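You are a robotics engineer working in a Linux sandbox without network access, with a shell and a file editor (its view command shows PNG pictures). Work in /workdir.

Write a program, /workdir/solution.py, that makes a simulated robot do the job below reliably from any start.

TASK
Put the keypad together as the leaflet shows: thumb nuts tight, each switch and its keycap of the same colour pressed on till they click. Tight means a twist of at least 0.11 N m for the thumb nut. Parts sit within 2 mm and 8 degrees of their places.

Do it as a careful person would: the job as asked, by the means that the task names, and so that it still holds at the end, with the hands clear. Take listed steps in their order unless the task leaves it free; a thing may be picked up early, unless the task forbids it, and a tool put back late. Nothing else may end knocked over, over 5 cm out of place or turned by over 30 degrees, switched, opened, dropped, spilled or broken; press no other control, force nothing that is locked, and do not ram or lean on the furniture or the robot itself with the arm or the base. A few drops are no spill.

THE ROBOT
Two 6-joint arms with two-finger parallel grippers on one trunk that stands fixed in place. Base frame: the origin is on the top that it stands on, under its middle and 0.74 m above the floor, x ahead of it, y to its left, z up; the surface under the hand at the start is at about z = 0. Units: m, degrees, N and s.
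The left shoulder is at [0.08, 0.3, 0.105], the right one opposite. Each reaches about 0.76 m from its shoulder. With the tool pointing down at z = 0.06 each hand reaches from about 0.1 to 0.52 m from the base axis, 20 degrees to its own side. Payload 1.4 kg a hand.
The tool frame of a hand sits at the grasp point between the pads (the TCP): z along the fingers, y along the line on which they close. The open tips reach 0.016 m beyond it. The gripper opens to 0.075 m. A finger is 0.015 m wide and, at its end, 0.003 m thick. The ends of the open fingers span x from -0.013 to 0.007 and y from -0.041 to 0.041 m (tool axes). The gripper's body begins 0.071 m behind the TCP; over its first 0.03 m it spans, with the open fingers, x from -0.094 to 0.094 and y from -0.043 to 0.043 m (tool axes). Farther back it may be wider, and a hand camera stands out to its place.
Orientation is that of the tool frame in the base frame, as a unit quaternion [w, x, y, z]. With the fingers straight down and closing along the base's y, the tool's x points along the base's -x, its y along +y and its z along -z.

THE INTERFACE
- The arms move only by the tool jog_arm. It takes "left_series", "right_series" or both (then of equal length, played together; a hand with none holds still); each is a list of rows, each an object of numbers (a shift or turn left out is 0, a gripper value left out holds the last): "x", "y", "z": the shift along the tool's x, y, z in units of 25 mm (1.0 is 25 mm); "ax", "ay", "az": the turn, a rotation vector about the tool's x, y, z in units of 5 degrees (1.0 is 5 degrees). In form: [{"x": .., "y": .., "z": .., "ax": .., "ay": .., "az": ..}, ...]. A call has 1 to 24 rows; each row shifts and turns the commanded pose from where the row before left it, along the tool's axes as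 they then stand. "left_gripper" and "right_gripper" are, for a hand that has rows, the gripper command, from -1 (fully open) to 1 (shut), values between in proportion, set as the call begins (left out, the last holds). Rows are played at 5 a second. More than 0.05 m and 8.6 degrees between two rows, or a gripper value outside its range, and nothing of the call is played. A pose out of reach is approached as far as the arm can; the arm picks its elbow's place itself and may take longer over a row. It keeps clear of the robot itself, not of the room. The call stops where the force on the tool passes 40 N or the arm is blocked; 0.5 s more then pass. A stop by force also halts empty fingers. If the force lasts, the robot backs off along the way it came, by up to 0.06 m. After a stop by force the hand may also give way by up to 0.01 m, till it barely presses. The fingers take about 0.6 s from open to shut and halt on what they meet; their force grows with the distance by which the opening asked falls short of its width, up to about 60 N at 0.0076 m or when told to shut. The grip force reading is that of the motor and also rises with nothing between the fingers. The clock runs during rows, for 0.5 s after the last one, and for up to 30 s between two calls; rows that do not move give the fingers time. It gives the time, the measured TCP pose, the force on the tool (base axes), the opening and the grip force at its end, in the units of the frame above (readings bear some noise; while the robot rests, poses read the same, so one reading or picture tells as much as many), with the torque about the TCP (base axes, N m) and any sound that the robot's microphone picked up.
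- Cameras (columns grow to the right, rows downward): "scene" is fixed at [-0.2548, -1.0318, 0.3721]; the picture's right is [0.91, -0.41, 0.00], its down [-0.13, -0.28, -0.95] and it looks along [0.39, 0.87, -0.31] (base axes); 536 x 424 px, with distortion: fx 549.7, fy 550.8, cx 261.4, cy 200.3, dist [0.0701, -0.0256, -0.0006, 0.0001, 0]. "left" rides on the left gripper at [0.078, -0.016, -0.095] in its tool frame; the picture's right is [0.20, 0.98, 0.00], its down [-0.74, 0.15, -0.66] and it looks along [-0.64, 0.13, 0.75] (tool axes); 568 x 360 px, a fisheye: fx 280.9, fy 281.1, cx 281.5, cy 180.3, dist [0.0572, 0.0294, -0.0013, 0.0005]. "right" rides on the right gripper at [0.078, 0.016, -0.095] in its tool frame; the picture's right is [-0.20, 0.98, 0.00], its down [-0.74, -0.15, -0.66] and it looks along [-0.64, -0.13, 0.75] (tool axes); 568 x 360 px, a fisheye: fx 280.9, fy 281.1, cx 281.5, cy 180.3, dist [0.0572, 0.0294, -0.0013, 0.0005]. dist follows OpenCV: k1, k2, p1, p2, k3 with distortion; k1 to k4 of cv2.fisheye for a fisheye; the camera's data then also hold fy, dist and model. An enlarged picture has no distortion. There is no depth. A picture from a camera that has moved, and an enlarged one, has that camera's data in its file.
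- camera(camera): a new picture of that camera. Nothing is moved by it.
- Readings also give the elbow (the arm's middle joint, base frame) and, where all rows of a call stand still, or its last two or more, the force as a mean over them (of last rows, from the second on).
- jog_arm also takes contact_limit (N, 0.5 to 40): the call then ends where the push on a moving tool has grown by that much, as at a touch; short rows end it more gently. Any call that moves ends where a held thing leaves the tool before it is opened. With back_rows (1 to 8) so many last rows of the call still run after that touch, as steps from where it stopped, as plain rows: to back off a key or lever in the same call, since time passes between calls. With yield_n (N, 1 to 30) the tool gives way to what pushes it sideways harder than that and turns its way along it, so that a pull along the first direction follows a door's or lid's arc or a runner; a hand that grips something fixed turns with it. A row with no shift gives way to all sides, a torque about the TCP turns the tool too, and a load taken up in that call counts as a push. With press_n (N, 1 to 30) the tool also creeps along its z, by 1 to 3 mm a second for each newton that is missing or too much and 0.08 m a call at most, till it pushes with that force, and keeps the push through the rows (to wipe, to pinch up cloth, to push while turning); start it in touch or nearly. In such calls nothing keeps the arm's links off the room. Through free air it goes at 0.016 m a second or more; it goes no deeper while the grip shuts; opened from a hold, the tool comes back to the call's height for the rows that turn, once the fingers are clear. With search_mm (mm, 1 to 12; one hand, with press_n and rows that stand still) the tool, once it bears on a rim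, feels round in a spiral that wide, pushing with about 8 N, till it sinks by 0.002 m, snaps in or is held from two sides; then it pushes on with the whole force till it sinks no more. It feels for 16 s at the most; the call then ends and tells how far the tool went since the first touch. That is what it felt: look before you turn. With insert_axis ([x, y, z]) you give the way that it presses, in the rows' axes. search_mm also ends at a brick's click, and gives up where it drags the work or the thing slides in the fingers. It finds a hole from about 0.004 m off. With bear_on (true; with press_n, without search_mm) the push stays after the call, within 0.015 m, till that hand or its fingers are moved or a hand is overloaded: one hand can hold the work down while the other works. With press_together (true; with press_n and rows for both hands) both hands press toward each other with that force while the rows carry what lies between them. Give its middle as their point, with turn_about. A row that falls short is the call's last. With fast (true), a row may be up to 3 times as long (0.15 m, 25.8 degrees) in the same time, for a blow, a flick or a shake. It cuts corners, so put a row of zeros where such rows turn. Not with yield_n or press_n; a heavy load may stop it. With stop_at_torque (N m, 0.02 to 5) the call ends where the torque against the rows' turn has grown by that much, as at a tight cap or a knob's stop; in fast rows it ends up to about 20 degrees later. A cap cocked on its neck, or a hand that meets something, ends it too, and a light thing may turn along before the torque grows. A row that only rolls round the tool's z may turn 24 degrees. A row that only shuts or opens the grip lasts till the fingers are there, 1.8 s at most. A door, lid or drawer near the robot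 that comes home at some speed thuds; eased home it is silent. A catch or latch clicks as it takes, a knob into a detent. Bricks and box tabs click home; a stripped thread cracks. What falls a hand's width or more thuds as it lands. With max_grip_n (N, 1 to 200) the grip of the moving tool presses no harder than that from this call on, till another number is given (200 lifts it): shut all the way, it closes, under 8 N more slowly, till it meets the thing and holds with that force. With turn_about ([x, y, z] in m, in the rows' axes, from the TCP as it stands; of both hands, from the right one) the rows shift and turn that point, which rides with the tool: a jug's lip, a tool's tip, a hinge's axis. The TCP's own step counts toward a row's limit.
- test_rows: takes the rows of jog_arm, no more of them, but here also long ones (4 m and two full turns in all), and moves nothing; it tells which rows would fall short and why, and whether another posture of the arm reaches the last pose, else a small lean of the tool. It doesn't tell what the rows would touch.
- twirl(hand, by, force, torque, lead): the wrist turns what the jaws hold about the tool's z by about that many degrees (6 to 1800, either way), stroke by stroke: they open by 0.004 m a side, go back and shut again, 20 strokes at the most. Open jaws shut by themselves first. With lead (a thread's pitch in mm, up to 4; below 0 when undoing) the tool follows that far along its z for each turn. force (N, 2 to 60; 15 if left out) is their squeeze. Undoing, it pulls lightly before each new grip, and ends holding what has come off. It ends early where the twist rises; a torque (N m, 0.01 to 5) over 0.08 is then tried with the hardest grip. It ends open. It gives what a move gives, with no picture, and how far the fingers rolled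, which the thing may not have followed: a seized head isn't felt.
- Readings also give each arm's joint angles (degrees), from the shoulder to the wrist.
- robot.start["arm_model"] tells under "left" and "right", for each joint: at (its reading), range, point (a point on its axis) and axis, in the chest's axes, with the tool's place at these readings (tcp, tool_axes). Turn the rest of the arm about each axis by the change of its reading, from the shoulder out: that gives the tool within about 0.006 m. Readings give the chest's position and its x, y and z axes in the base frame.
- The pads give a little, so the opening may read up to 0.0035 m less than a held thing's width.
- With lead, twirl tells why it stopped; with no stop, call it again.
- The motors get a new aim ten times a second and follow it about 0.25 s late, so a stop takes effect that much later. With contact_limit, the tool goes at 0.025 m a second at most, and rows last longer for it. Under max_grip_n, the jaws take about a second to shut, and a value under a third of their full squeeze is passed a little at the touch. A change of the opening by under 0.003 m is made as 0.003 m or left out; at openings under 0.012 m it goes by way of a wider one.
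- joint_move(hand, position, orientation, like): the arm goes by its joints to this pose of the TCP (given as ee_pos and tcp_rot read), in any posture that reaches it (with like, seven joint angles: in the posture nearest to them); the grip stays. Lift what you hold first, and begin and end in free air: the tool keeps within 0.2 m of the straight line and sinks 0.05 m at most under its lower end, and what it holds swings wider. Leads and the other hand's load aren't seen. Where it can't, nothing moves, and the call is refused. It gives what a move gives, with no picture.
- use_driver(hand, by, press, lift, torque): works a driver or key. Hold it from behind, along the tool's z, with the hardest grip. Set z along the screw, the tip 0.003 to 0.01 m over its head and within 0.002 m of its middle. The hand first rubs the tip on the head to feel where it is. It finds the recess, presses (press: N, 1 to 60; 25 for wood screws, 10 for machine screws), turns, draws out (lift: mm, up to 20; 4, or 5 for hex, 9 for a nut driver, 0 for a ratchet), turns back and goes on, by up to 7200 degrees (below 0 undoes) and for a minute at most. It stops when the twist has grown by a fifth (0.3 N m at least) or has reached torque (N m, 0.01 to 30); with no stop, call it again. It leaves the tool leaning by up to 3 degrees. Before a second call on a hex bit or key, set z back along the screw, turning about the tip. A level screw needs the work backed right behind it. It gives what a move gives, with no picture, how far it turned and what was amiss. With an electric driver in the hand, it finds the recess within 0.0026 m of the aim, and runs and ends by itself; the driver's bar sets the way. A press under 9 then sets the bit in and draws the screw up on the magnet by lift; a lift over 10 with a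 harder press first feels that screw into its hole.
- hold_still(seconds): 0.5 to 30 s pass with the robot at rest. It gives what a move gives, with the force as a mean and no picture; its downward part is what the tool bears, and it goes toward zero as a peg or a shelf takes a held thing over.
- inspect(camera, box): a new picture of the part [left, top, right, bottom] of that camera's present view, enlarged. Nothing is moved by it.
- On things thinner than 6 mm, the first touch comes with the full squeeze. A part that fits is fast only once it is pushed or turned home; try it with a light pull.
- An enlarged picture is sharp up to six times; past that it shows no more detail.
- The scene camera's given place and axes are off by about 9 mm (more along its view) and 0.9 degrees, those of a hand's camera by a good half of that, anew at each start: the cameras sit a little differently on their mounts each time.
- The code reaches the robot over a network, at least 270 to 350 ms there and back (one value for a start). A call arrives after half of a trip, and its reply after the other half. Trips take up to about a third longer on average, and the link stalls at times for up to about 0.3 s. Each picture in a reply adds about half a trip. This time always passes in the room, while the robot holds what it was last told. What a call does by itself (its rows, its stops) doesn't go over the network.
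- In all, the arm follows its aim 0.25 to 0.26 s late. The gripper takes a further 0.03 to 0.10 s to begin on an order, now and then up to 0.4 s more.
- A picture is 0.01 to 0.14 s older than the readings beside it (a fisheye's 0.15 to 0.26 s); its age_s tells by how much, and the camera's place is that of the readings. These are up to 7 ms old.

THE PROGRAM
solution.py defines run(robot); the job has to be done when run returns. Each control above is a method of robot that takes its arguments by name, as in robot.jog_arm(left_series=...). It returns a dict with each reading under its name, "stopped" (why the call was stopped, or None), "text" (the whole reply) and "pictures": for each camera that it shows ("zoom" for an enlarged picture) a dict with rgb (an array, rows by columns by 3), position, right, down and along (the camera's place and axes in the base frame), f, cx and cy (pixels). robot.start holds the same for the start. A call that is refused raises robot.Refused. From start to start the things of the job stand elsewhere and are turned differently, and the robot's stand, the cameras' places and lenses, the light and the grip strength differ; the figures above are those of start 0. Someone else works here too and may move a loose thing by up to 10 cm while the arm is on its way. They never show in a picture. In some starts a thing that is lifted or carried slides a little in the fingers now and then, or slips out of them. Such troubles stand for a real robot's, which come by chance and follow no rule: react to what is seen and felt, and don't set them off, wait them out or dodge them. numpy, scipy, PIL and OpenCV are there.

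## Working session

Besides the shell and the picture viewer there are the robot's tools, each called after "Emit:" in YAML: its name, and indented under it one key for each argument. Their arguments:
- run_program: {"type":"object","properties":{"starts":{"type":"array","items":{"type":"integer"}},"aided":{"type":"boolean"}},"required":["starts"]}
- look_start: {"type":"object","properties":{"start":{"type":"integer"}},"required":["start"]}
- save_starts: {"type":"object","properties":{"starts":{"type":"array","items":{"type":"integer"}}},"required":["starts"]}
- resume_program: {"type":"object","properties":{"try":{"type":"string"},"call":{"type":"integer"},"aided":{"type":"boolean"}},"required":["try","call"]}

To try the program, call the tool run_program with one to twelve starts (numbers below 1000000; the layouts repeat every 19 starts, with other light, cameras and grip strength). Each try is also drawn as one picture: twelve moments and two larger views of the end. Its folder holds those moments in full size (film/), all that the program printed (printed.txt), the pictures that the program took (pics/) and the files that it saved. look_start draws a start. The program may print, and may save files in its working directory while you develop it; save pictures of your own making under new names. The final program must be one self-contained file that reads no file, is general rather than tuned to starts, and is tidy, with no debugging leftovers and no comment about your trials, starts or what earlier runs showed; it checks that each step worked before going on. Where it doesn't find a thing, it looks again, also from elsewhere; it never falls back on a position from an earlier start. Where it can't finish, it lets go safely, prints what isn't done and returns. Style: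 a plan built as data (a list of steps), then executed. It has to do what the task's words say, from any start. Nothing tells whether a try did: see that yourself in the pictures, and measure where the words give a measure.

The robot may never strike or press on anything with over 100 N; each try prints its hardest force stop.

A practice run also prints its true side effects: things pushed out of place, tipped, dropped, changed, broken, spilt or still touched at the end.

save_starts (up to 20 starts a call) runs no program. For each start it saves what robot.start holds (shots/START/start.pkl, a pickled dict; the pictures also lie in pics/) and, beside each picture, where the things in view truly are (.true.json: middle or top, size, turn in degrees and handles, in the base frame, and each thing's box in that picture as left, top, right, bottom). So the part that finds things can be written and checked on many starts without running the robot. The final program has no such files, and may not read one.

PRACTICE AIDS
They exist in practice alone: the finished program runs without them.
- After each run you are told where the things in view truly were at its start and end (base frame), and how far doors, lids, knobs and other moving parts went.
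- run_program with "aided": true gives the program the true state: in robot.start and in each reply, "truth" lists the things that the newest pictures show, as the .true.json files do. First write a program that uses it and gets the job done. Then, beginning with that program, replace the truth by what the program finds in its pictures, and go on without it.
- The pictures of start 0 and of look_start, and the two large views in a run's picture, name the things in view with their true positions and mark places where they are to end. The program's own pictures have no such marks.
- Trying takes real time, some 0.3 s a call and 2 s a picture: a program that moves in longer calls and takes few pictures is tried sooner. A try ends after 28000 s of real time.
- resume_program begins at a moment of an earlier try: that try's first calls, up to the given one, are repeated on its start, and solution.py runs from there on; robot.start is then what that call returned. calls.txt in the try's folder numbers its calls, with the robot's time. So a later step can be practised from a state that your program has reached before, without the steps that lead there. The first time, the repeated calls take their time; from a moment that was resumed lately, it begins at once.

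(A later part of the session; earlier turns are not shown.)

```bash
cd /workdir; cat src/j_hands.py
```

```text
# ---------------------------------------------------------------- what the hands do

STATIONS = [(azimuth, radius, height, roll) for azimuth in range(-75, 121, 15) for roll in (-90, 0, 90)
            for radius, height in ((0.27, 0.15), (0.33, 0.11))]
AIMS = ((0, 3), (0, 0), (0, 0), (0, 0), (0, 0.6), (0, -0.6), (0.7, 0), (-0.7, 0))  # the first feels for a stud's top
LOOKS = 22
LAG = 4.0
TWIST = 0.2
PITCH = 0.8


class Hands:
    """The things that the arms can do. Each raises Trouble where it finds that it didn't work."""

    def __init__(self, link, things):
        self.link, self.things, self.case = link, things, things[0]
        self.arms = [Arm(link, name) for name in ("left", "right")]
        self.room, self.awake = Room(self.arms), False
        self.planner, self.lookout = Planner(self.room, things), Lookout(self.room, things)

    # ---- getting about

    def go(self, arm, goal, space=None):
        """Go to a posture by a safe route."""
        load = load_points(arm.part.shape, arm.grip) if arm.part else None
        for route in itertools.islice((space or self.planner.space()).routes(arm, goal, arm.opening, load), 8):
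            poses = arm.path(route)
            if not any(arm.shortfalls(poses)):
                arm.trace(poses)
                return
        raise Trouble(f"the {arm.name} arm finds no safe way")

    def park(self, arm):
        if np.abs(arm.q - arm.parking).max() > 8:
            self.go(arm, arm.parking)

    def make_way(self, arm):
        self.park(next(other for other in self.arms if other is not arm))

    def permits(self, arm, poses, opening=None):
        """Whether the robot lets the tool take all these poses, with the fingers so far open."""
        if any(map(arm.cramped, poses)):
            self.make_way(arm)
            if opening and abs(arm.opening - opening) > 3 * MM:
                arm.open(opening)
        return all([arm.allowed(T) for T in poses])

    def travel(self, arm, T):
        """Bring the tool to a pose in free air, with the other arm out of the way."""
        self.make_way(arm)
        goal = arm.joints(T, 0)
        if goal is None:
            raise Trouble(f"a pose is out of the {arm.name} arm's reach")
        if np.any(np.greater(gap(arm.pose, T), (0.02, 10))):
            self.go(arm, goal)
        if gap(arm.pose, T)[0] > 0.05:
            raise Trouble(f"the {arm.name} arm didn't arrive")
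        arm.move(T, rest=1)

    # ---- looking about

    def wake(self):
        """Draw the arms in, find how their cameras sit, and look over the whole table."""
        self.room.views = self.room.views or [HandView(arm.lens, arm) for arm in self.arms]
        self.room.chart(self.things)
        for arm in self.arms:
            for azimuth in (0, -25, -50):
                if not arm.mount_known:
                    self.travel(arm, arm.station(azimuth, 0.24, 0.14))
                    arm.parking = arm.q if azimuth == 0 else arm.parking
                    arm.find_mount()
            if not arm.mount_known:
                raise Trouble(f"the {arm.name} camera doesn't make out its fingers")
        self.search(self.things, whole=True)
        self.planner.margin = 0.009
        space = self.planner.space()
        for arm in self.arms:
            postures = [arm.drawn_in(base, 0.23, 0) for base in (-25, -10, 0, 15)]
            arm.parking = min(postures, key=lambda q: round(space.risk(arm, q, 0.04) / 2))
        self.awake = True

    def search(self, things, whole=False):
        """Look from place after place, first near where they were, till these things are found."""
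        points = GROUND[::5, ::5]
        reach = np.min([np.linalg.norm(points - arm.chain.foot, axis=-1) for arm in self.arms], 0)
        worth = 1.0 * ((reach > 0.07) & (reach < 0.62) & (points[..., 0] > -0.04))
        for thing in things:
            if thing.sighting and not thing.found:
                worth *= 1 + 40 * np.exp(-0.5 * (np.linalg.norm(points - thing.middle, axis=-1) / 0.07) ** 2)
        stations = [(arm, T, arm.overlooks(T, points)) for arm in self.arms
                    for T in (arm.station(*station) for station in STATIONS)]
        self.lookout.no_parts.clear()
        for _ in range(36):
            missing = [thing for thing in things if not thing.found]
            if not missing and not whole:
                break
            space, weight = self.planner.space(), worth * np.where(self.room.tall[::5, ::5] < 0.15, 1, 0.15)
            gains = [(weight * shown).sum() / (1 + norm(T[:3, 3] - arm.pose[:3, 3])) for arm, T, shown in stations]
            safe = (k for k in np.argsort(gains)[::-1] if space.cost(stations[k][0], [stations[k][1]], 0.02) < 8)
            best = next(safe, None)
            if best is None or (not missing and gains[best] < 110):
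                break
            arm, T, shown = stations.pop(best)
            with contextlib.suppress(Trouble):
                if not arm.part and arm.opening > 0.016:
                    arm.open(0.013)
                self.travel(arm, T)
                self.lookout.scan(arm)
                worth *= 1 - 0.9 * shown
        self.room.chart(self.things, afresh=True)

    def find(self, things):
        """Those of the things whose places are known, looking for them if none is."""
        if not any(thing.found for thing in things):
            self.search(things[:1])
        if not any(thing.found for thing in things):
            raise Trouble(f"the {things[0]} isn't to be found")
        return [thing for thing in things if thing.found]

    # ---- picking up and putting down

    def approach(self, arm, thing, grasp):
        """Stand off from a thing and look at it; tell whether it lies as expected."""
        expected = grasp.on(resting(thing))
        self.planner.failed.append((arm, expected))
        self.travel(arm, expected @ shift(z=-STAND_OFF))
        arm.open(HANDLING[thing.kind].opening)
        thing.found = self.lookout.confirm(arm, thing)
        as_expected = thing.found and np.all(np.less(gap(expected, grasp.on(resting(thing))), (0.012, 12)))
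        if thing.found and not as_expected:
            self.planner.failed.pop()
        return as_expected and arm.allowed(grasp.on(resting(thing)))

    def pick(self, arm, thing, grasp):
        """Take a thing that the hand stands off from, and lift it."""
        handling = HANDLING[thing.kind]
        for back in (0.02, 0.007):
            expected = grasp.on(resting(thing))
            arm.settle(expected @ shift(z=-back), 1.5 * MM, 2)
            thing.found = self.lookout.confirm(arm, thing, 0.008, learn=False)
            if not thing.found or np.any(np.greater(gap(expected, grasp.on(resting(thing))), (0.008, 15))):
                raise Trouble(f"the {thing} isn't where it was")
        T = grasp.on(resting(thing))
        thing.untouched = False
        arm.settle(T)
        if gap(arm.pose, T)[0] > 0.007:
            raise Trouble(f"the fingers don't get to the {thing}")
        grip = inv(arm.pose) @ resting(thing)
        if abs(T[2, 1]) > 0.12:  # canted fingers would wedge it against the table
            arm.shut(12)
            arm.move(raised(arm.pose, 5 * MM))
        arm.shut(handling.squeeze)
        if not -6 < arm.opening / MM - handling.width < 4:
            raise Trouble(f"the fingers didn't close on the {thing}")
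        arm.part, arm.grip = thing, thing.squared(grip)
        arm.rise(0.015 if thing is self.case else 0.028)
        self.lookout.check_grip(arm)
        self.planner.failed.pop()

    def lower(self, arm, P):
        """Let the held part down toward a pose till something bears it. Gives how far the tool then lags (mm)."""
        tool = P @ inv(arm.grip)
        sent = arm.pose[2, 3]
        while tool[2, 3] - 0.01 < arm.pose[2, 3] < sent + LAG * MM:
            sent -= 2 * MM
            arm.move(raised(blend(arm.pose, at_height(tool, arm.pose[2, 3]), 0.3), -2 * MM))
        return (arm.pose[2, 3] - sent) / MM

    def let_go(self, arm, lag=0.0):
        """Stop pushing, open and draw back."""
        if lag > 1:
            arm.move(raised(arm.pose, (lag - 1) * MM))
        if arm.part:
            arm.part.left_by(arm)
        arm.part = None
        arm.open(arm.opening + 0.012)
        arm.rise(0.03)

    def put_down(self, arm, P):
        T = P @ inv(arm.grip)
        self.travel(arm, raised(T, 0.02))
        arm.settle(raised(T, 0.006), 2 * MM, 2)
        lag = self.lower(arm, P)
        if arm.part.kind in SMALL and angle(P[:3, 2], Z) > UPRIGHT:
            with contextlib.suppress(Trouble):
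                self.roll_upright(arm, lag)
        self.let_go(arm, lag)

    def roll_upright(self, arm, lag):
        """Hold a tilted part lightly and drag it over the table till it has turned upright between the pads."""
        arm.shut(3)
        tilts = []
        for _ in range(8):
            start, down = arm.read, np.clip(7 - lag, 0, 2)
            way = (-6 * unit((arm.pose @ arm.grip)[:3, 2] * (1, 1, 0)) - down * Z) * MM
            arm.trace([pose(p=way * share) @ start for share in (0, 0.5, 1)], rest=1)
            lag += down + (arm.read - start)[2, 3] / MM
            self.lookout.check_grip(arm)
            tilts.append(angle((arm.pose @ arm.grip)[:3, 2], Z))
            if tilts[-1] < UPRIGHT or (len(tilts) > 3 and tilts[-1] > tilts[-4] - 5):
                break

    # ---- working on the keypad

    def miss(self, arm, site):
        """The held part's pose seen from its site, and how far it is to the side and over it (mm)."""
        self.lookout.sight(arm, afresh=False)
        Q = inv(self.case.T @ site) @ arm.pose @ arm.grip
        ends = np.outer((-1, 1), X) * 0.8 * arm.part.shape.corners[:, 0].max() * (arm.part.kind != "nut")
        return Q, np.linalg.norm((apply(Q, ends) - ends)[:, :2], axis=1).max() / MM, Q[2, 3] / MM

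    def seat(self, arm, site):
        """Bring the held part onto its site. Gives the tool's lag there, or None if the case or the grip changed."""
        part, handling, before = arm.part, HANDLING[arm.part.kind], self.case.T @ site @ inv(arm.grip)
        aside = shift(y=0.04 * np.sign(apply(inv(self.case.T), arm.chain.foot)[1]) * (part.kind == "plate"))
        self.travel(arm, raised(self.case.T @ aside @ site, (handling.rim + 15) * MM) @ inv(arm.grip))
        self.lookout.sight(arm)
        if np.any(np.greater(gap(before, self.case.T @ site @ inv(arm.grip)), (0.02, 8))):
            return None
        for height in (15, 7)[part.kind != "plate":]:
            arm.move(self.case.T @ site @ shift(z=(handling.rim + height) * MM) @ inv(arm.grip), rest=1)
        self.link.clicked = False
        for aim in AIMS[part.kind != "nut":]:
            sideways = inv(site) @ inv(self.case.T) @ arm.pose
            inside = -np.inf if aim == AIMS[0] else handling.rest + handling.doubt
            over, lag = self.feed(arm, site @ pose(p=sideways[:3, :2] @ aim * (MM, MM, 0)), inside)
            if over < inside:
                return lag
            if part.kind in SMALL and lag > LAG:  # the rim's height tells its distance better than its size does
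                ray = apply(inv(self.case.T @ site), arm.camera().eye[:3, 3])
                site = site @ pose(p=ray / ray[2] * np.clip(over - handling.rim, -4, 4) * MM)
            arm.move(raised(arm.pose, (lag + 5) * MM), rest=1)
        arm.grip_score *= part.kind in LARGE
        raise Trouble(f"the {part} doesn't go onto its seat")

    def feed(self, arm, site, inside):
        """Steer the held part down by sight till it stops, easing off whenever it bears on the rim askew.

        Below the height inside, a light touch is enough. Gives its height over the site and the tool's lag (mm).
        """
        handling, sent, over = HANDLING[arm.part.kind], np.inf, np.inf
        for look in range(LOOKS):
            before, (Q, aside, over) = over, self.miss(arm, site)
            high, caught = over > handling.rim + 1.2, over < handling.rim - 1.5
            sent = over if high and over < before - 1 else min(sent, over)
            lag, centred = over - sent, caught or aside < handling.play + 0.02 * look
            if lag > (2.5 if over < inside else 6.5) or over < inside - 3.1 or look == LOOKS - 1:
                return over, lag
            if centred:
                down = np.clip(over - handling.rim - 0.5, 2.5, 4) + 1.5 * caught
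            else:
                down = np.clip(over - handling.rim - 0.8 * aside, 0, 4) + min(2 - lag, 0)
            sent -= down
            beyond = 0 if centred else -0.4 * MM * unit(Q[:3, 3] * (1, 1, 0))
            step = pose(blend(Q, np.eye(4), 0.8 if high else 0.3)[:3, :3], beyond + (over - down) * MM * Z)
            arm.move(self.case.T @ site @ step @ inv(arm.grip), rest=1)

    def press_home(self, arm):
        """Push a part down till it clicks or a firm push is spent, then ease off without pulling."""
        calls = 0
        try:
            while not self.link.clicked and calls < 3:
                calls += 1
                arm.press(30, 10)
                if arm.force[2] > 27:
                    break
            if not self.link.clicked and arm.force[2] < 32:
                arm.move(raised(arm.pose, -5 * MM), step=0.002, rest=2, may_stop=True)
        finally:
            for _ in range(calls + 1):
                if arm.force[2] > 14:
                    arm.press(6, 11)
            for _ in range(3):
                if arm.force[2] > 6.5:
                    arm.move(raised(arm.pose, 2 * MM), rest=1)

    def tap(self, part):
        """Push a key down with the tips of the shut fingers."""
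        rise = part.shape.corners[:, 2].max() - HANDLING[part.kind].tip * MM
        ways = self.planner.ranked(self.planner.space(), raised(part.T, rise),
                                   itertools.product(self.arms, grasps(part.kind)),
                                   lambda arm, grasp: abs(grasp.lean) / 4 + softness(arm, part.T))
        for _, arm, grasp in ways:
            if self.permits(arm, [raised(part.T, rise) @ grasp.T]):
                break
        else:
            raise Trouble(f"the {part} is out of reach")
        for height in (0.015, 0.006):
            self.travel(arm, raised(part.T, rise + height) @ grasp.T)
            if arm.opening > 0.003:
                arm.shut(30)
            self.lookout.sight(arm, afresh=height > 0.01)
        arm.settle(raised(part.T, rise + 0.002) @ grasp.T, tries=2)
        self.press_home(arm)
        arm.rise(0.02)
        arm.open(HANDLING[part.kind].opening)
        return arm

    def screw_down(self, arm, nut, in_hand):
        """Turn a nut on its stud stroke by stroke, till it takes a twist well over the one asked."""
        handling, idle = HANDLING["nut"], [0.05]
        first, last = self.planner.arc(self.planner.seating_space(), arm, nut.T)[1:3]

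        def hold(degrees):
            return nut.T @ Grasp("nut", degrees).T

        def turned():
            return first - 90 + wrap(heading(-(inv(nut.T) @ arm.pose)[:3, 0]) - first + 90)

        def sweep(start, end, **options):
            turns = np.linspace(start, end, int(abs(end - start) / 8.1) + 2)
            return arm.trace([arm.aim(hold(degrees)) for degrees in turns], **options)

        if not in_hand:
            self.travel(arm, raised(hold(first), 0.025))
            arm.open(handling.opening)
        for stroke in range(int(3600 / (first - last))):
            if stroke or not in_hand:
                if stroke % 3 == in_hand:
                    arm.play([STILL])
                    self.lookout.sight(arm, nut, afresh=not stroke)
                arm.settle(hold(first), tries=3)
            arm.shut(200)
            if not 0.012 < arm.opening < 0.021:
                raise Trouble("the fingers didn't close on the nut")
            start = turned()
            stiff = sweep(start, last, may_stop=True, stop_at_torque=0.1) or arm.twist > np.median(idle) + 0.08
            idle += [arm.twist] * (not stiff)
            for degrees in turned() - np.arange(0, 42, 3) if stiff else ():
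                if arm.twist < np.median(idle) + TWIST and degrees > last - 12:
                    sweep(degrees, degrees - 3)
            tight = arm.twist >= np.median(idle) + TWIST
            height = nut.site[2, 3] / MM - PITCH * (start - turned()) / 360
            nut.site = at_height(nut.site, max(height, handling.seat) * MM)
            arm.open(handling.opening)
            if tight:
                return
            sweep(turned(), first)
        raise Trouble("the nut doesn't get tight")
```

```bash
cd /workdir; cat src/f_find.py; cat dv.sh rs.sh lg.sh; ls runs | tail -20; ls runs/055_start32 runs/055_start32/pics | head -80; cat runs/055_start32/printed.txt
```

```text
# ---------------------------------------------------------------- finding things in pictures

HUES = {"red": 2, "orange": 23, "yellow": 47, "green": 133, "blue": 225, "purple": 277, "brass": 39}
USUAL_SCORE = {"case": 0.8, "board": 0.85, "plate": 0.85, "nut": 0.78, "switch": 0.72, "keycap": 0.9}
HUE_BANDS = ((-25, 13), (13, 70), (100, 175), (195, 252), (252, 335))


def colours(view):
    """Hue (degrees), saturation and greenness of each pixel."""
    if view.colours is None:
        rgb = cv2.GaussianBlur(view.rgb, (0, 0), 0.6 if view.lens else 1.2).astype(np.float32) + 3
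        hue, saturation, _ = cv2.cvtColor(rgb / 258, cv2.COLOR_RGB2HSV).transpose(2, 0, 1)
        view.colours = wrap(hue - 150) + 150, saturation, np.log(rgb[..., 1] ** 2 / rgb[..., 0] / rgb[..., 2])
    return view.colours


def tinted(view, low, high):
    """Which pixels have a strong colour within these hues."""
    hue, saturation, _ = colours(view)
    return (hue > low) & (hue <= high) & (saturation > np.where((hue > 15) & (hue < 70), 0.5, 0.42))


def set_tint(view, hue):
    """Mark the pixels of this hue that are more strongly coloured than the table and the trays."""
    hues, saturation, _ = colours(view)
    low, high = (hue - 19, hue + 19) if hue < 70 else (85, 175) if hue < 185 else HUE_BANDS[3 + (hue > 252)]
    near = (hues > low) & (hues <= high)
    border = np.abs(np.indices(near.shape).T / near.shape - 0.5).T.max(0) > 0.33
    ground = saturation[border & near & (saturation < 0.46)]
    least = np.percentile(ground, 70) + 0.12 if len(ground) > 0.06 * border.sum() else 0
    view.cues["tint"] = np.float32(near & (saturation > np.clip(least, 0.25 if hue > 252 else 0.33, 0.52)))


def blobs(view):
    """Coloured patches as large as a small part would be: their hues and outlines."""
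    found = []
    for band in HUE_BANDS:
        mask = tinted(view, *band) & ~cover(view, view.hiders)
        mask = cv2.morphologyEx(np.uint8(mask), cv2.MORPH_CLOSE, np.ones((3, 3), np.uint8))
        for outline in cv2.findContours(mask, cv2.RETR_EXTERNAL, cv2.CHAIN_APPROX_SIMPLE)[0]:
            if len(outline) < 4:
                continue
            outline = cv2.convexHull(outline)[:, 0]
            centre, sides, _ = cv2.minAreaRect(outline)
            place = view.on_level(np.array(centre), 0.009)
            distance = norm(place - view.eye[:3, 3])
            width, length = np.sort(sides) * distance / view.f[0] / MM
            if view.inside(outline, 6).all() and distance < 0.6 and 9 < length < 36 and width > 4.5:
                patch = cv2.fillConvexPoly(np.zeros_like(mask), outline, 1) & mask
                found.append((float(np.median(colours(view)[0][patch > 0])), outline))
    return found


def on_table(view, point):
    """Whether the table or a tray shows round a point, as it doesn't round a drawing on a leaflet."""
    pixels = view.project(point + np.c_[circle(50, sides=24), np.zeros(24)] * MM)
    columns, rows = np.int32(pixels).clip(0, view.size - 1).T
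    hue, saturation, greenness = (layer[rows, columns] for layer in colours(view))
    return np.mean((abs(greenness - 0.52) < 0.28) | ((abs(hue - 30) < 15) & (abs(saturation - 0.32) < 0.12))) > 0.2


def coloured_area(view, kind, T):
    """Which pixels the coloured body of a small part would fill."""
    mask = np.zeros(view.size[::-1], np.uint8)
    solids = SHAPES[kind].solids
    for _, _, corners, cue in solids[::1 if apply(inv(T), view.eye[:3, 3])[2] > 5 * MM else -1]:
        pixels = np.int32(view.project(apply(T, corners)).clip(-3000, 3000) * 16)
        cv2.fillConvexPoly(mask, cv2.convexHull(pixels), int(cue == "tint"), shift=4)
    return mask


def outlines_of(mask, pixels_per_mm):
    """Convex outlines of a mask's patches, without slivers."""
    for operation, width in ((cv2.MORPH_OPEN, 0.9), (cv2.MORPH_CLOSE, 2.0)):
        mask = cv2.morphologyEx(mask, operation, np.ones((int(width * pixels_per_mm / 2) * 2 + 1,) * 2, np.uint8))
    return [cv2.convexHull(c)[:, 0] for c in cv2.findContours(mask, cv2.RETR_EXTERNAL, cv2.CHAIN_APPROX_SIMPLE)[0]]


@functools.lru_cache(None)
def silhouettes(kind):
    """Turns of a small part, and how far its colour reaches from its middle in 32 directions in each."""
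    view = View({"rgb": np.zeros((120, 120, 3), np.uint8), "f": 1000, "cx": 60, "cy": 60}, shift(z=-0.25))
    turns, reaches = [], []
    for tilt in range(0, 181, 9):
        for side in range(0, 90, 90 if kind == "nut" else 10):
            R = rot(X * tilt * DEG) @ rot(Z * side * DEG)
            outlines = outlines_of(coloured_area(view, kind, pose(R, -R @ SHAPES[kind].middle)), 4)
            for spin in range(0, 360, 10) if outlines else ():
                turns.append(rot(Z * spin * DEG) @ R)
                points = (np.vstack(outlines) - 60) / 4000 @ rot(Z * spin * DEG)[:2, :2].T
                reaches.append((points @ circle(2, sides=32).T).max(0))
    return np.array(turns), np.array(reaches)


def rough_poses(view, kind, outline, distance, count):
    """Poses in which the part has about this outline: upright first, then the best others."""
    rays = view.rays(outline)
    basis, ring = swing(Z, unit(rays.mean(0))), circle(2, sides=32)
    rays = rays @ basis
    reach = (rays[:, :2] / rays[:, 2:] @ ring.T).max(0)
    turns, reaches = silhouettes(kind)
    centred = np.eye(32) - ring @ ring.T / 16
    scale = (reaches @ centred @ reach / ((reaches @ centred) ** 2).sum(1) + 0.5 / distance) / 1.5
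    misfit = np.linalg.norm((reaches * scale[:, None] - reach) @ centred, axis=1) / scale
    turns = basis @ turns
    chosen = [np.argmin(misfit + (turns[:, 2, 2] < 0.99))]
    for _ in range(count):
        chosen.append(np.argmin(misfit))
        misfit[turns[:, :, 2] @ turns[chosen[-1], :, 2] > 0.95] = np.inf
    poses = []
    for index in chosen:
        offset = ring.T @ (reach - scale[index] * reaches[index]) / 16
        R = turns[index] if poses else swing(turns[index, :, 2], Z) @ turns[index]
        poses.append(pose(R, view.eye[:3, 3] + basis @ np.r_[offset, 1] / scale[index] - R @ SHAPES[kind].middle))
    return poses


def in_plain_sight(view):
    """Which pixels are neither hidden nor bleached by the sun."""
    return ~cover(view, view.hiders) & (view.rgb.max(-1) < 225)


def likeness(view, kind, fit):
    """How well a fit of a small part explains the picture's edges and colour; about 1 when it is right."""
    drawn = coloured_area(view, kind, fit.T) > 0
    around = cover(view, [(SHAPES[kind], fit.T)], int(2 * MM * view.scale(fit.T[:3, 3]))) & in_plain_sight(view)
    shown = view.cues["tint"] > 0
    overlap = (drawn & shown & around).sum() / max(((drawn | shown) & around).sum(), 1)
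    return fit.score / USUAL_SCORE[kind] * min(1.0, overlap / 0.78)


def filled(view, kind, T):
    """The share of a small part's visible area that shows its colour."""
    drawn = (coloured_area(view, kind, T) > 0) & in_plain_sight(view)
    return (view.cues["tint"][drawn].sum() + 10) / (drawn.sum() + 10)


def recognise(view, hue, near, kinds=SMALL, hiders=()):
    """The small part of this hue that is nearest to a place in an enlarged picture: its kind and fit."""
    set_tint(view, hue)
    hiders, scale, pixel = hiders or view.hiders, view.scale(near) * MM, view.project(near)
    outlines = [outline for outline in outlines_of(np.uint8(view.cues["tint"]), scale)
                if 40 < cv2.contourArea(outline) / scale ** 2 < 800]
    kinds = [kind for kind in kinds if kind != "nut" or abs(hue - HUES["brass"]) < 22]
    best = None, Fit(np.eye(4))
    if not outlines:
        return best
    outline = min(outlines, key=lambda points: norm(points.mean(0) - pixel))
    distance = norm(view.on_level(outline.mean(0), near[2]) - view.eye[:3, 3])
    starts = {kind: rough_poses(view, kind, outline, distance, 10) for kind in kinds}
    for rank, kind in itertools.product(range(11), kinds):
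        if rank and kind == kinds[0] and best[1].score > 0.95 - 0.015 * rank:
            break
        fit = fit_shape([view], SHAPES[kind], starts[kind][rank], (2, 1, 0.6, 0.3), hiders)
        if fit.score / USUAL_SCORE[kind] > best[1].score:
            off_level = abs(apply(fit.T, SHAPES[kind].middle)[2] - near[2])
            fit.score = likeness(view, kind, fit) / (1 + (off_level / 0.06) ** 3)
            best = max(best, (kind, fit), key=lambda found: found[1].score)
    return best


def hue_of(view, kind, T):
    """The hue that a part shows where it is fitted."""
    hue, saturation, _ = colours(view)
    patch = (coloured_area(view, kind, T) > 0) & ~cover(view, view.hiders)
    chroma = (saturation ** 2 * view.rgb.max(-1))[patch]
    return float(np.median(hue[patch][chroma >= np.median(chroma)])) if patch.any() else np.inf


def best_fit(view, shape, starts, reaches, hiders, spreads=None):
    """The best of the fits from several poses; with spreads, each is held near the pose it began at."""
    fits = [fit_shape([view], shape, T, reaches, hiders, spreads and (T, *spreads)) for T in starts]
    return max(fits, key=lambda fit: fit.score * min(1.0, fit.seen / 30), default=Fit(np.eye(4)))


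def beats_chance(view, shape, fit):
    """Whether a fit finds clearly more edges than the shape does anywhere, as it would on a speckled ground."""
    beside = fit.T @ shift(4 * MM, 2.5 * MM) @ turn(Z, 6)
    chance = fit_shape([view], shape, beside, (0.3,), view.hiders, (beside, (1e-6,) * 3, (1e-3,) * 3))
    return fit.score > chance.score + 0.25


def match_long(view, kind, shape, T, reach, turns):
    """Rough poses of a long, level thing whose middle is within reach of where it is at T."""
    grain = max(1.25 * MM, reach / 100)
    flat = overhead(view, apply(T, shape.middle), reach + 0.09, grain)
    green = cv2.blur(np.float32(np.where(flat.valid, colours(flat)[2] > 0.25, 0.5)), (int(0.02 / grain),) * 2)
    away = np.linalg.norm(np.indices(green.shape) - len(green) / 2, axis=0) * grain
    return match_shape(flat, shape, T, turns, (away < reach) & (green > 0.4 if kind == "board" else green < 0.6))
#!/bin/bash
# usage: dv.sh LAST [RESUME]
cat > /workdir/solution.py <<F
import sys; sys.path.insert(0,'/workdir')
import trace as _t
def run(robot): _t.run(robot,$1,${2:-None})
F
sed -i 's/import trace as/import tracing as/' /workdir/solution.py
#!/bin/bash
# rs.sh "RUN:STEP:[list]" ... : dev solution that picks its checkpoint by the time of the resumed call
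cd /workdir
python - "$@" <<'P'
import sys,re
table={}
for a in sys.argv[1:]:
    run,step,steps=a.split(':')
    m=re.search(r'=== STEP %s .* call (\d+) t (\d+)'%step,open(f'runs/{run}/log.txt').read())
    table[int(m.group(2))]=(eval(steps),f'/workdir/runs/{run}/step{step}.pkl'); print(run,'call',m.group(1))
open('solution.py','w').write(f'''import sys; sys.path.insert(0,'/workdir')
import tracing as _t
TABLE={table}
def run(robot): _t.run(robot,*TABLE[min(TABLE,key=lambda t:abs(t-robot.start['t']))])
''')
P
#!/bin/bash
# lg.sh RUN STEP [N]: the log of one step
sed -n "/=== STEP $2 /,/=== STEP $(($2+1)) /p" runs/$1/log.txt | grep -v ' note(\|check_grip(. \.)\|^ \{4,\}[0-9]* sight(' | cut -c1-${4:-135} | head -${3:-80}
053_start7
054_start19
054_start20
054_start21
054_start22
054_start23
054_start24
054_start26
054_start27
054_start29
054_start30
054_start34
054_start37
055_start25
055_start28
055_start31
055_start32
055_start33
055_start35
055_start36
runs/055_start32:
calls.txt
film
film.png
pics
printed.txt
solution.py

runs/055_start32/pics:
000_left.json
000_left.png
000_right.json
000_right.png
000_scene.json
000_scene.png
005_zoom.json
005_zoom.png
006_zoom.json
006_zoom.png
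012_zoom.json
012_zoom.png
014_zoom.json
014_zoom.png
020_right.json
020_right.png
021_zoom.json
021_zoom.png
022_zoom.json
022_zoom.png
023_zoom.json
023_zoom.png
024_zoom.json
024_zoom.png
026_zoom.json
026_zoom.png
027_zoom.json
027_zoom.png
028_zoom.json
028_zoom.png
029_zoom.json
029_zoom.png
030_zoom.json
030_zoom.png
039_left.json
039_left.png
040_zoom.json
040_zoom.png
041_zoom.json
041_zoom.png
042_zoom.json
042_zoom.png
050_right.json
050_right.png
051_zoom.json
051_zoom.png
059_left.json
059_left.png
060_zoom.json
060_zoom.png
068_right.json
068_right.png
069_zoom.json
069_zoom.png
070_zoom.json
070_zoom.png
071_zoom.json
071_zoom.png
072_zoom.json
072_zoom.png
073_zoom.json
073_zoom.png
074_zoom.json
074_zoom.png
080_right.json
080_right.png
085_right.json
085_right.png
092_left.json
092_left.png
098_left.json
lay the plate: the case isn't where it was
lay the plate: the case isn't to be found
lay the plate: the case isn't to be found
lay the plate: the case isn't to be found
lay the plate: the case isn't to be found
lay the plate: the case isn't to be found
lay the plate: the case isn't to be found
lay the plate: the case isn't to be found
Not done: lay the plate, tighten the brass nut, tighten the brass nut, click the red switch, click the orange switch, click the yellow switch, click the green switch, click the blue switch, click the purple switch, click the red keycap, click the orange keycap, click the yellow keycap, click the green keycap, click the blue keycap, click the purple keycap
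```

```bash
cd /workdir; ls runs/055_start32/pics/*.png | sed 's/.*\///' | tr '\n' ' ' | fold -w 200; sed -n 150,215p runs/055_start32/calls.txt | cut -c1-150; cat mont.py
```

```text
000_left.png 000_right.png 000_scene.png 005_zoom.png 006_zoom.png 012_zoom.png 014_zoom.png 020_right.png 021_zoom.png 022_zoom.png 023_zoom.png 024_zoom.png 026_zoom.png 027_zoom.png 028_zoom.png 02
9_zoom.png 030_zoom.png 039_left.png 040_zoom.png 041_zoom.png 042_zoom.png 050_right.png 051_zoom.png 059_left.png 060_zoom.png 068_right.png 069_zoom.png 070_zoom.png 071_zoom.png 072_zoom.png 073_z
oom.png 074_zoom.png 080_right.png 085_right.png 092_left.png 098_left.png 105_right.png 113_zoom.png 119_left.png 120_zoom.png 126_zoom.png 130_zoom.png 132_zoom.png 136_zoom.png 141_zoom.png 146_zoo
m.png 148_zoom.png 150_zoom.png 152_zoom.png 155_zoom.png 157_zoom.png 159_zoom.png 163_zoom.png 172_zoom.png 175_zoom.png 177_zoom.png 183_zoom.png 187_zoom.png 191_zoom.png 193_zoom.png 200_right.pn
g 204_right.png 209_right.png 210_zoom.png 218_left.png 224_right.png 229_right.png 235_left.png 241_left.png 248_right.png 252_right.png 301_right.png 308_left.png 314_right.png 321_left.png 327_righ
t.png 338_right.png 344_left.png 345_zoom.png 350_left.png 356_right.png 363_left.png 369_right.png 378_left.png 383_left.png 389_right.png 394_right.png 395_zoom.png 401_right.png 405_right.png 410_r
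ight.png 411_zoom.png 417_left.png 423_right.png 428_right.png 434_left.png 439_left.png 446_right.png 450_right.png 454_right.png 455_zoom.png 150 189.7 s inspect
151 191.2 s jog_arm
152 192.5 s jog_arm
153 194.5 s jog_arm
154 195.9 s jog_arm
155 196.4 s inspect
156 197.1 s test_rows
157 200.0 s jog_arm
158 201.2 s jog_arm
159 201.6 s inspect
160 204.1 s jog_arm
161 205.3 s jog_arm
162 205.7 s inspect
163 208.1 s jog_arm
164 208.5 s inspect
165 210.6 s jog_arm
166 211.9 s jog_arm
167 212.4 s test_rows
168 214.9 s jog_arm
169 216.2 s jog_arm
170 216.6 s camera
171 217.8 s test_rows
172 219.9 s jog_arm
173 221.2 s jog_arm
174 221.6 s camera
175 222.8 s test_rows
176 225.9 s jog_arm
177 227.2 s jog_arm
178 227.6 s camera
179 228.7 s inspect
180 231.3 s jog_arm
181 231.7 s test_rows
182 235.6 s jog_arm
183 236.0 s test_rows
184 239.1 s jog_arm
185 240.3 s jog_arm
186 240.7 s camera
187 241.9 s test_rows
188 245.0 s jog_arm
189 245.4 s test_rows
190 247.3 s jog_arm
191 248.7 s jog_arm
192 249.1 s camera
193 250.2 s test_rows
194 253.3 s jog_arm
195 254.6 s jog_arm
196 255.0 s camera
197 256.2 s test_rows
198 259.9 s jog_arm
199 260.3 s test_rows
200 264.0 s jog_arm
201 265.2 s jog_arm
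202 265.6 s camera
203 266.7 s test_rows
204 272.4 s jog_arm
205 273.9 s jog_arm
206 275.2 s jog_arm
207 275.5 s camera
208 276.8 s test_rows
209 280.5 s jog_arm
210 280.9 s test_rows
211 283.1 s jog_arm
212 284.4 s jog_arm
213 284.8 s camera
214 286.1 s test_rows
215 291.0 s jog_arm
import sys, cv2, numpy as np
def mont(files, out, cols=3, scale=1.0, label=True):
    ims=[cv2.imread(f) for f in files]
    h=max(i.shape[0] for i in ims); w=max(i.shape[1] for i in ims)
    h=int(h*scale); w=int(w*scale)
    rows=(len(ims)+cols-1)//cols
    M=np.zeros((rows*h,cols*w,3),np.uint8)
    for k,(i,f) in enumerate(zip(ims,files)):
        i=cv2.resize(i,None,fx=scale,fy=scale,interpolation=cv2.INTER_AREA if scale<1 else cv2.INTER_CUBIC)[:h,:w]
        if label: cv2.putText(i,f[-28:],(3,12),cv2.FONT_HERSHEY_SIMPLEX,0.4,(0,255,255),1)
        r,c=divmod(k,cols); M[r*h:r*h+i.shape[0],c*w:c*w+i.shape[1]]=i
    cv2.imwrite(out,M)
if __name__=='__main__':
    mont(sys.argv[4:],sys.argv[1],int(sys.argv[2]),float(sys.argv[3]))
```

```bash
cd /workdir; cat src/e_arm.py
```

```text
# ---------------------------------------------------------------- the arms

class Trouble(Exception):
    """A step went wrong in a way that may be mended by trying again."""


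DOWN = np.diag([-1.0, 1, -1])
WIDEST = 0.075
TIP = 0.016
STILL = {"z": 0}

# What the readings miss, as a mean and a spread: the joints' zeros (degrees), the sag of five joints,
# a turn (degrees) and a shift (mm) of the arm's foot, and a turn and a shift of the hand.
ERROR_MEAN = np.array([0, 0.2, 0.3, -1, 0, 0, 0.15, -0.08, 0.71, 0.83, 1.26, 0, -1.45, 0,
                       0, 0, 0, 0, 0, 0, 0, 0, 0])
ERROR_SPREAD = np.array([0.35, 0.3, 0.3, 3.5, 2.5, 3, 0.03, 0.06, 0.1, 0.1, 0.3, 0.25, 0.2, 0.25,
                         4, 4, 2, 0.2, 0.2, 0.5, 1.5, 0.8, 0.6])


def eye_of(picture):
    axes = np.transpose([picture["right"], picture["down"], picture["along"]])
    return pose(Rotation.from_matrix(axes).as_matrix(), picture["position"])


def row_between(A, B):
    step = inv(A) @ B
    values = np.r_[step[:3, 3] / 0.025, rotvec(step[:3, :3]) / DEG / 5]
    return dict(zip(("x", "y", "z", "ax", "ay", "az"), values.tolist()))


class HandView(View):
    """A picture from a hand's camera, placed by the arm's readings."""

    def __init__(self, picture, arm):
        super().__init__(picture, None)
        self.arm, self.read, self.q, self.carried = arm, arm.read, arm.q, arm.carried()
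        self.refresh()

    def refresh(self):
        """Take up what has since been learnt about the arm's errors."""
        self.tool = self.arm.corrected(self.read, self.q)
        self.eye, self.hiders = self.tool @ self.arm.mount, [(shape, self.tool @ T) for shape, T in self.carried]

    def empty_handed(self):
        """The same view with the fingers alone taken to hide things."""
        view = copy.copy(self)
        view.hiders, view.cues = self.hiders[:1], {}
        return view


class Link:
    """The robot, its newest readings, and whether the last thing that it heard was a part clicking home."""

    def __init__(self, robot):
        self.robot, self.readings, self.clicked = robot, dict(robot.start), False

    def call(self, control, **arguments):
        try:
            reply = getattr(self.robot, control)(**arguments)
        except self.robot.Refused as refusal:
            raise Trouble(f"{control} was refused: {refusal}") from None
        self.readings.update(reply)
        for sound in re.findall("snap|click|pop", " ".join(re.findall("^heard.*", reply["text"], re.MULTILINE))):
            self.clicked = sound != "pop"
        return reply


class Arm:
    """One arm. Its poses are corrected for what the readings miss, unless they are called read."""

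    def __init__(self, link, name):
        start = link.robot.start
        self.link, self.name, self.side = link, name, 1 if name == "left" else -1
        self.chain = Chain(start["arm_model"][name], np.array(start["chest position"]))
        self.lens = start["pictures"][name]
        self.stated_mount = self.mount = inv(self.read) @ eye_of(self.lens)
        self.errors, self._at_start = ERROR_MEAN.copy(), 0.0
        self._at_start = self.leverage(self.chain.at)[:3, :14]
        self.part, self.grip, self.grip_score = None, None, 0.0
        self.mount_known, self.parking, self.barred = False, self.q, []
        self.blind_spot = cover(self.camera(), [(jaws(13), self.pose)], 14)

    # ---- readings

    @property
    def read(self):
        w, x, y, z = self.link.readings[self.name + "_tcp_rot"]
        return pose(Rotation.from_quat([x, y, z, w]).as_matrix(), self.link.readings[self.name + "_ee_pos"])

    @property
    def q(self):
        return np.array(self.link.readings[self.name + "_joint angles"])[JOINTS]

    @property
    def opening(self):
        return self.link.readings[self.name + "_grip_width"]

    @property
    def force(self):
        return np.array(self.link.readings[self.name + "_ft_force"])

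    @property
    def twist(self):
        """The torque on the tool about the vertical."""
        return self.link.readings[self.name + "_torque"][2]

    @property
    def pose(self):
        return self.corrected(self.read, self.q)

    def station(self, azimuth, radius, height, roll=0):
        """A pose with the tool pointing down; angles count outward, away from the other arm."""
        around = rot(Z * self.side * azimuth * DEG)
        return pose(rot(Z * self.side * roll * DEG) @ around @ DOWN, self.chain.foot + around @ (radius, 0, height))

    def leverage(self, q):
        """How each of the errors shifts and turns the tool at these joint angles."""
        T, points, axes = self.chain.frames(q)
        p, R, same, none = T[:3, 3], T[:3, :3], np.eye(3), np.zeros((3, 3))
        joints = np.vstack([np.cross(axes, p - points).T, axes.T]) * DEG
        load = 10 * (np.cross(apply(T, (-0.03, 0, -0.09)) - points, -Z) * axes).sum(1)
        columns = np.hstack([joints, (joints * load)[:, 1:],
                             np.vstack([np.cross(same, p - self.chain.foot).T, same]) * DEG,
                             np.vstack([same, none]) * MM, np.vstack([none, R]) * DEG, np.vstack([R, none]) * MM])
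        columns[:3, :14] -= self._at_start
        return columns

    def corrected(self, read, q):
        error = self.leverage(q) @ self.errors
        return pose(rot(error[3:]) @ read[:3, :3], read[:3, 3] + error[:3])

    def to_read(self, T, q):
        """What the readings are when the tool is at T, with the joints near q."""
        error = self.leverage(q) @ self.errors
        return pose(rot(-error[3:]) @ T[:3, :3], T[:3, 3] - error[:3])

    def joints(self, T, margin=3.0):
        """Joint angles that bring the tool to T, or None."""
        q = self.chain.solve(T, margin - 12)
        for last in (margin - 3, margin):
            q = q if q is None else self.chain.solve(self.to_read(T, q), last)
        return q

    # ---- motion

    def play(self, rows, may_stop=False, **options):
        """Play rows. A stop is a trouble unless it may stop; then it tells whether it did."""
        for first in range(0, len(rows), 24):
            reply = self.link.call("jog_arm", **{self.name + "_series": rows[first:first + 24]}, **options)
            if reply["stopped"] and may_stop:
                return True
            if reply["stopped"]:
                raise Trouble(f"the {self.name} arm was {reply['stopped']}")
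        return False

    def trace(self, poses, rest=0, **options):
        """Go through these read poses, taking the first one for where the tool stands."""
        return self.play([row_between(*pair) for pair in zip(poses, poses[1:])] + [STILL] * rest, **options)

    def aim(self, T):
        """The read pose that brings the tool to T."""
        q = self.joints(T, -3)
        if q is None:
            raise Trouble(f"a pose is out of the {self.name} arm's reach")
        return self.to_read(T, q)

    def move(self, T, step=0.02, **options):
        """Go straight toward a pose, by as much as the readings say is missing."""
        start, goal = self.read, self.aim(T)
        distance, degrees = gap(start, goal)
        count = int(max(distance / step, degrees / 6)) + 1
        return self.trace([blend(start, goal, k / count) for k in range(count + 1)], **options)

    def settle(self, T, within=0.9 * MM, tries=4):
        """Go to a pose and mend what the joints' friction leaves over."""
        owed = np.zeros(3)
        for count in range(tries):
            self.move(T, rest=1)
            distance, degrees = gap(self.pose, T)
            owed += (T - self.pose)[:3, 3] * (count > 0)
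            if (distance < within and degrees < within / MM) or norm(owed) > 4 * MM:
                break

    def path(self, postures):
        """Read poses along the way by the joints from here through these postures."""
        poses, step = [self.chain.forward(self.q)], 0.03 if self.part else 0.045
        for a, b in zip([self.q] + postures, postures):
            for count in itertools.count(int(np.abs(b - a).max() / 12) + 1):
                leg = [self.chain.forward(a + (b - a) * k / count) for k in range(count + 1)]
                if np.all(np.max([gap(*pair) for pair in zip(leg, leg[1:])], 0) < (step, 8.4)):
                    break
            poses += leg[1:]
        return poses

    def shortfalls(self, poses):
        """For each step through these read poses, whether the robot finds it out of reach or against its body."""
        poses = [poses[round(k)] for k in np.linspace(0, len(poses) - 1, min(len(poses), 25))]
        rows = [row_between(*pair) for pair in zip(poses, poses[1:])]
        text = self.link.call("test_rows", **{self.name + "_series": rows})["text"]
        short = re.findall(r"\d+", text.partition("fall short")[2].partition("(")[0])
        return [str(number + 1) in short for number in range(len(rows))]

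    def cramped(self, T):
        """Whether the tool is near the robot's own body at T."""
        return min(norm((T[:3, 3] - self.chain.foot)[:2]), norm(T[:2, 3])) < 0.21

    def is_barred(self, q):
        return any(np.abs(q - other).max() < 3 for other in self.barred)

    def allowed(self, T):
        """Whether the robot lets the tool go to T. It is asked where its body is near."""
        q = self.joints(T, -3)
        if q is None or self.is_barred(q):
            return False
        if self.cramped(T) and self.shortfalls(self.path([self.drawn_in(q[0], 0.26, q[5]), q]))[-1]:
            self.barred.append(q)
        return not self.is_barred(q)

    def drawn_in(self, base, radius, roll):
        """The posture with these angles of the base and the roll that has the tool raised and at this radius."""
        bent = self.chain.solve(self.station(0, radius, 0.13), -np.inf).clip(self.chain.low + 2, self.chain.high - 2)
        return np.r_[base, bent[1:5], roll]

    def rise(self, height):
        """Go up by this much, swinging in where the arm can't go straight up."""
        goal = raised(self.pose, height)
        if self.joints(goal, 1) is not None:
            self.settle(goal, 0.2 * height, 3)
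        short = (goal - self.pose)[2, 3]
        if short > 0.3 * height:
            self.trace(self.path([self.chain.lifted(self.q, short)]), rest=1)

    def open(self, width):
        self.play([STILL], **{self.name + "_gripper": 1 - 2 * min(width / WIDEST, 1)})

    def shut(self, force):
        self.play([STILL] * 2, max_grip_n=force, **{self.name + "_gripper": 1})

    def press(self, force, rows):
        """Push straight down with this force."""
        self.play([STILL] * rows, press_n=force, insert_axis=(-self.read[2, :3]).tolist())

    # ---- the hand's camera

    def camera(self, T=None):
        return View(self.lens, (self.pose if T is None else T) @ self.mount)

    def carried(self):
        """The shapes that ride with the tool, each with its pose in the tool frame."""
        return [(jaws(round(self.opening / MM)), np.eye(4))] + ([(self.part.shape, self.grip)] if self.part else [])

    def overlooks(self, T, points):
        """How well these points of the table would show from a tool pose, from 0 to 1."""
        camera = self.camera(T)
        pixels = camera.project(points)
        clear = cv2.remap(np.uint8(~self.blind_spot), np.float32(pixels), None, cv2.INTER_NEAREST)
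        distance = np.linalg.norm(points - camera.eye[:3, 3], axis=-1)
        return clear * camera.inside(pixels, 18) * np.clip((0.56 - distance) / 0.18, 0, 1)

    def look(self, points=None, margin=0.0):
        """A picture: the whole view, or the part of it that shows these points with a margin (m)."""
        if points is None:
            return HandView(self.link.call("camera", camera=self.name)["pictures"][self.name], self)
        camera, points = self.camera(), np.atleast_2d(points)
        pixels = camera.project(points).clip(0, camera.size)
        half = np.ptp(pixels, axis=0).max() / 2 + margin * camera.scale(points.mean(0))
        half = int(np.clip(half, 47, camera.size[1] // 2))
        middle = ((pixels.min(0) + pixels.max(0)) / 2).clip(half, camera.size - half).astype(int)
        box = [*(middle - half).tolist(), *(middle + half).tolist()]
        return HandView(self.link.call("inspect", camera=self.name, box=box)["pictures"]["zoom"], self)

    def find_mount(self):
        """Find where the camera truly sits, from the outlines of the fingers."""
        self.open(0.07)
        views = [self.look(apply(self.pose, (0, y, 0.006)), 0.024) for y in (-0.035, 0.035)]
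        for view in views:
            view.eye = self.stated_mount
        shape, prior = jaws(round(self.opening / MM, 1)), (np.eye(4), (0.008,) * 3, (0.4,) * 3)
        best = Fit(np.eye(4))
        for offset in sorted(itertools.product(range(-12, 13, 3), range(-12, 13, 3), range(-24, 25, 8)), key=norm):
            start = pose(p=self.stated_mount[:3, :3] @ offset * MM)
            best = max(best, fit_shape(views, shape, start, (5, 3, 1.5, 0.8, 0.4), prior=prior), key=score_of)
            if best.score > 0.7:
                break
        if best.score > 0.6:
            self.mount, self.mount_known = inv(best.T) @ self.stated_mount, True


class Calibration:
    """Learns both arms' errors from things that are seen more than once, lie level or at a known height."""

    def __init__(self, arms):
        self.arms, self.sightings, self.places = arms, [], {}

    def add(self, view, fit, middle, key, height=None):
        """A fit of the thing known as key, with its middle in its own frame; with a height, it lies level there."""
        to_tool = inv(view.tool)
        point, R = apply(fit.T, middle), to_tool[:3, :3]
        self.places.setdefault(key, point)
        ray = (point - view.eye[:3, 3]) * (0.1 * norm(point - view.eye[:3, 3]) if height is None else 0.004)
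        spread = R @ (4 * fit.cov[:3, :3] + np.eye(3) * (0.8 * MM) ** 2 + np.outer(ray, ray)) @ R.T
        tilt = np.inf if height is None else np.sqrt(2 * np.trace(fit.cov[3:5, 3:5]) + (0.3 * DEG) ** 2)
        self.sightings.append((view.arm, view.read, view.arm.leverage(view.q), key, apply(to_tool, point),
                               R @ fit.T[:3, 2], np.linalg.inv(np.linalg.cholesky(spread)), tilt,
                               None if height is None else height + middle[2]))
        for _ in range(2):
            self._adjust()

    def level_sightings(self, arm):
        return sum(seer is arm and height is not None for seer, *_, height in self.sightings)

    def _adjust(self):
        count = len(ERROR_MEAN)
        spot = {key: 2 * count + 3 * k for k, key in enumerate(self.places)}
        H = np.diag(np.r_[np.tile(ERROR_SPREAD ** -2, 2), np.ones(3 * len(spot))])
        g = np.zeros(len(H))
        g[:2 * count] = np.concatenate([(ERROR_MEAN - arm.errors) / ERROR_SPREAD ** 2 for arm in self.arms])
        for arm, read, leverage, key, point, up, whiten, tilt, height in self.sightings:
            error = leverage @ arm.errors
            R = rot(error[3:]) @ read[:3, :3]
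            lever, up, whiten = R @ point, R @ up, whiten @ R.T
            place, moves = read[:3, 3] + error[:3] + lever, leverage[:3] + np.cross(leverage[3:].T, lever).T
            J, miss = np.zeros((6, count + 3)), np.zeros(6)
            J[:3], miss[:3] = whiten @ np.c_[moves, -np.eye(3)], whiten @ (self.places[key] - place)
            J[3:5, :count], miss[3:5] = np.cross(leverage[3:].T, up).T[:2] / tilt, -up[:2] / tilt
            if height is not None:
                J[5, :count], miss[5] = moves[2] / MM, (height - place[2]) / MM
            trust = 1 / (1 + np.repeat([norm(miss[:3]), norm(miss[3:5]), miss[5]], (3, 2, 1)) ** 2 / 9)
            index = np.r_[self.arms.index(arm) * count + np.arange(count), spot[key] + np.arange(3)]
            H[np.ix_(index, index)] += J.T @ (J * trust[:, None])
            g[index] += J.T @ (trust * miss)
        step = np.linalg.solve(H, g)
        for k, arm in enumerate(self.arms):
            arm.errors += step[k * count:(k + 1) * count]
        for key, first in spot.items():
            self.places[key] = self.places[key] + step[first:first + 3]
```

```bash
cd /workdir; P=runs/055_start32/pics; python mont.py v/a.png 3 0.9 $P/175_zoom.png $P/177_zoom.png $P/183_zoom.png $P/187_zoom.png $P/191_zoom.png $P/193_zoom.png $P/200_right.png $P/218_left.png $P/235_left.png
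```

```text
(no output)
```

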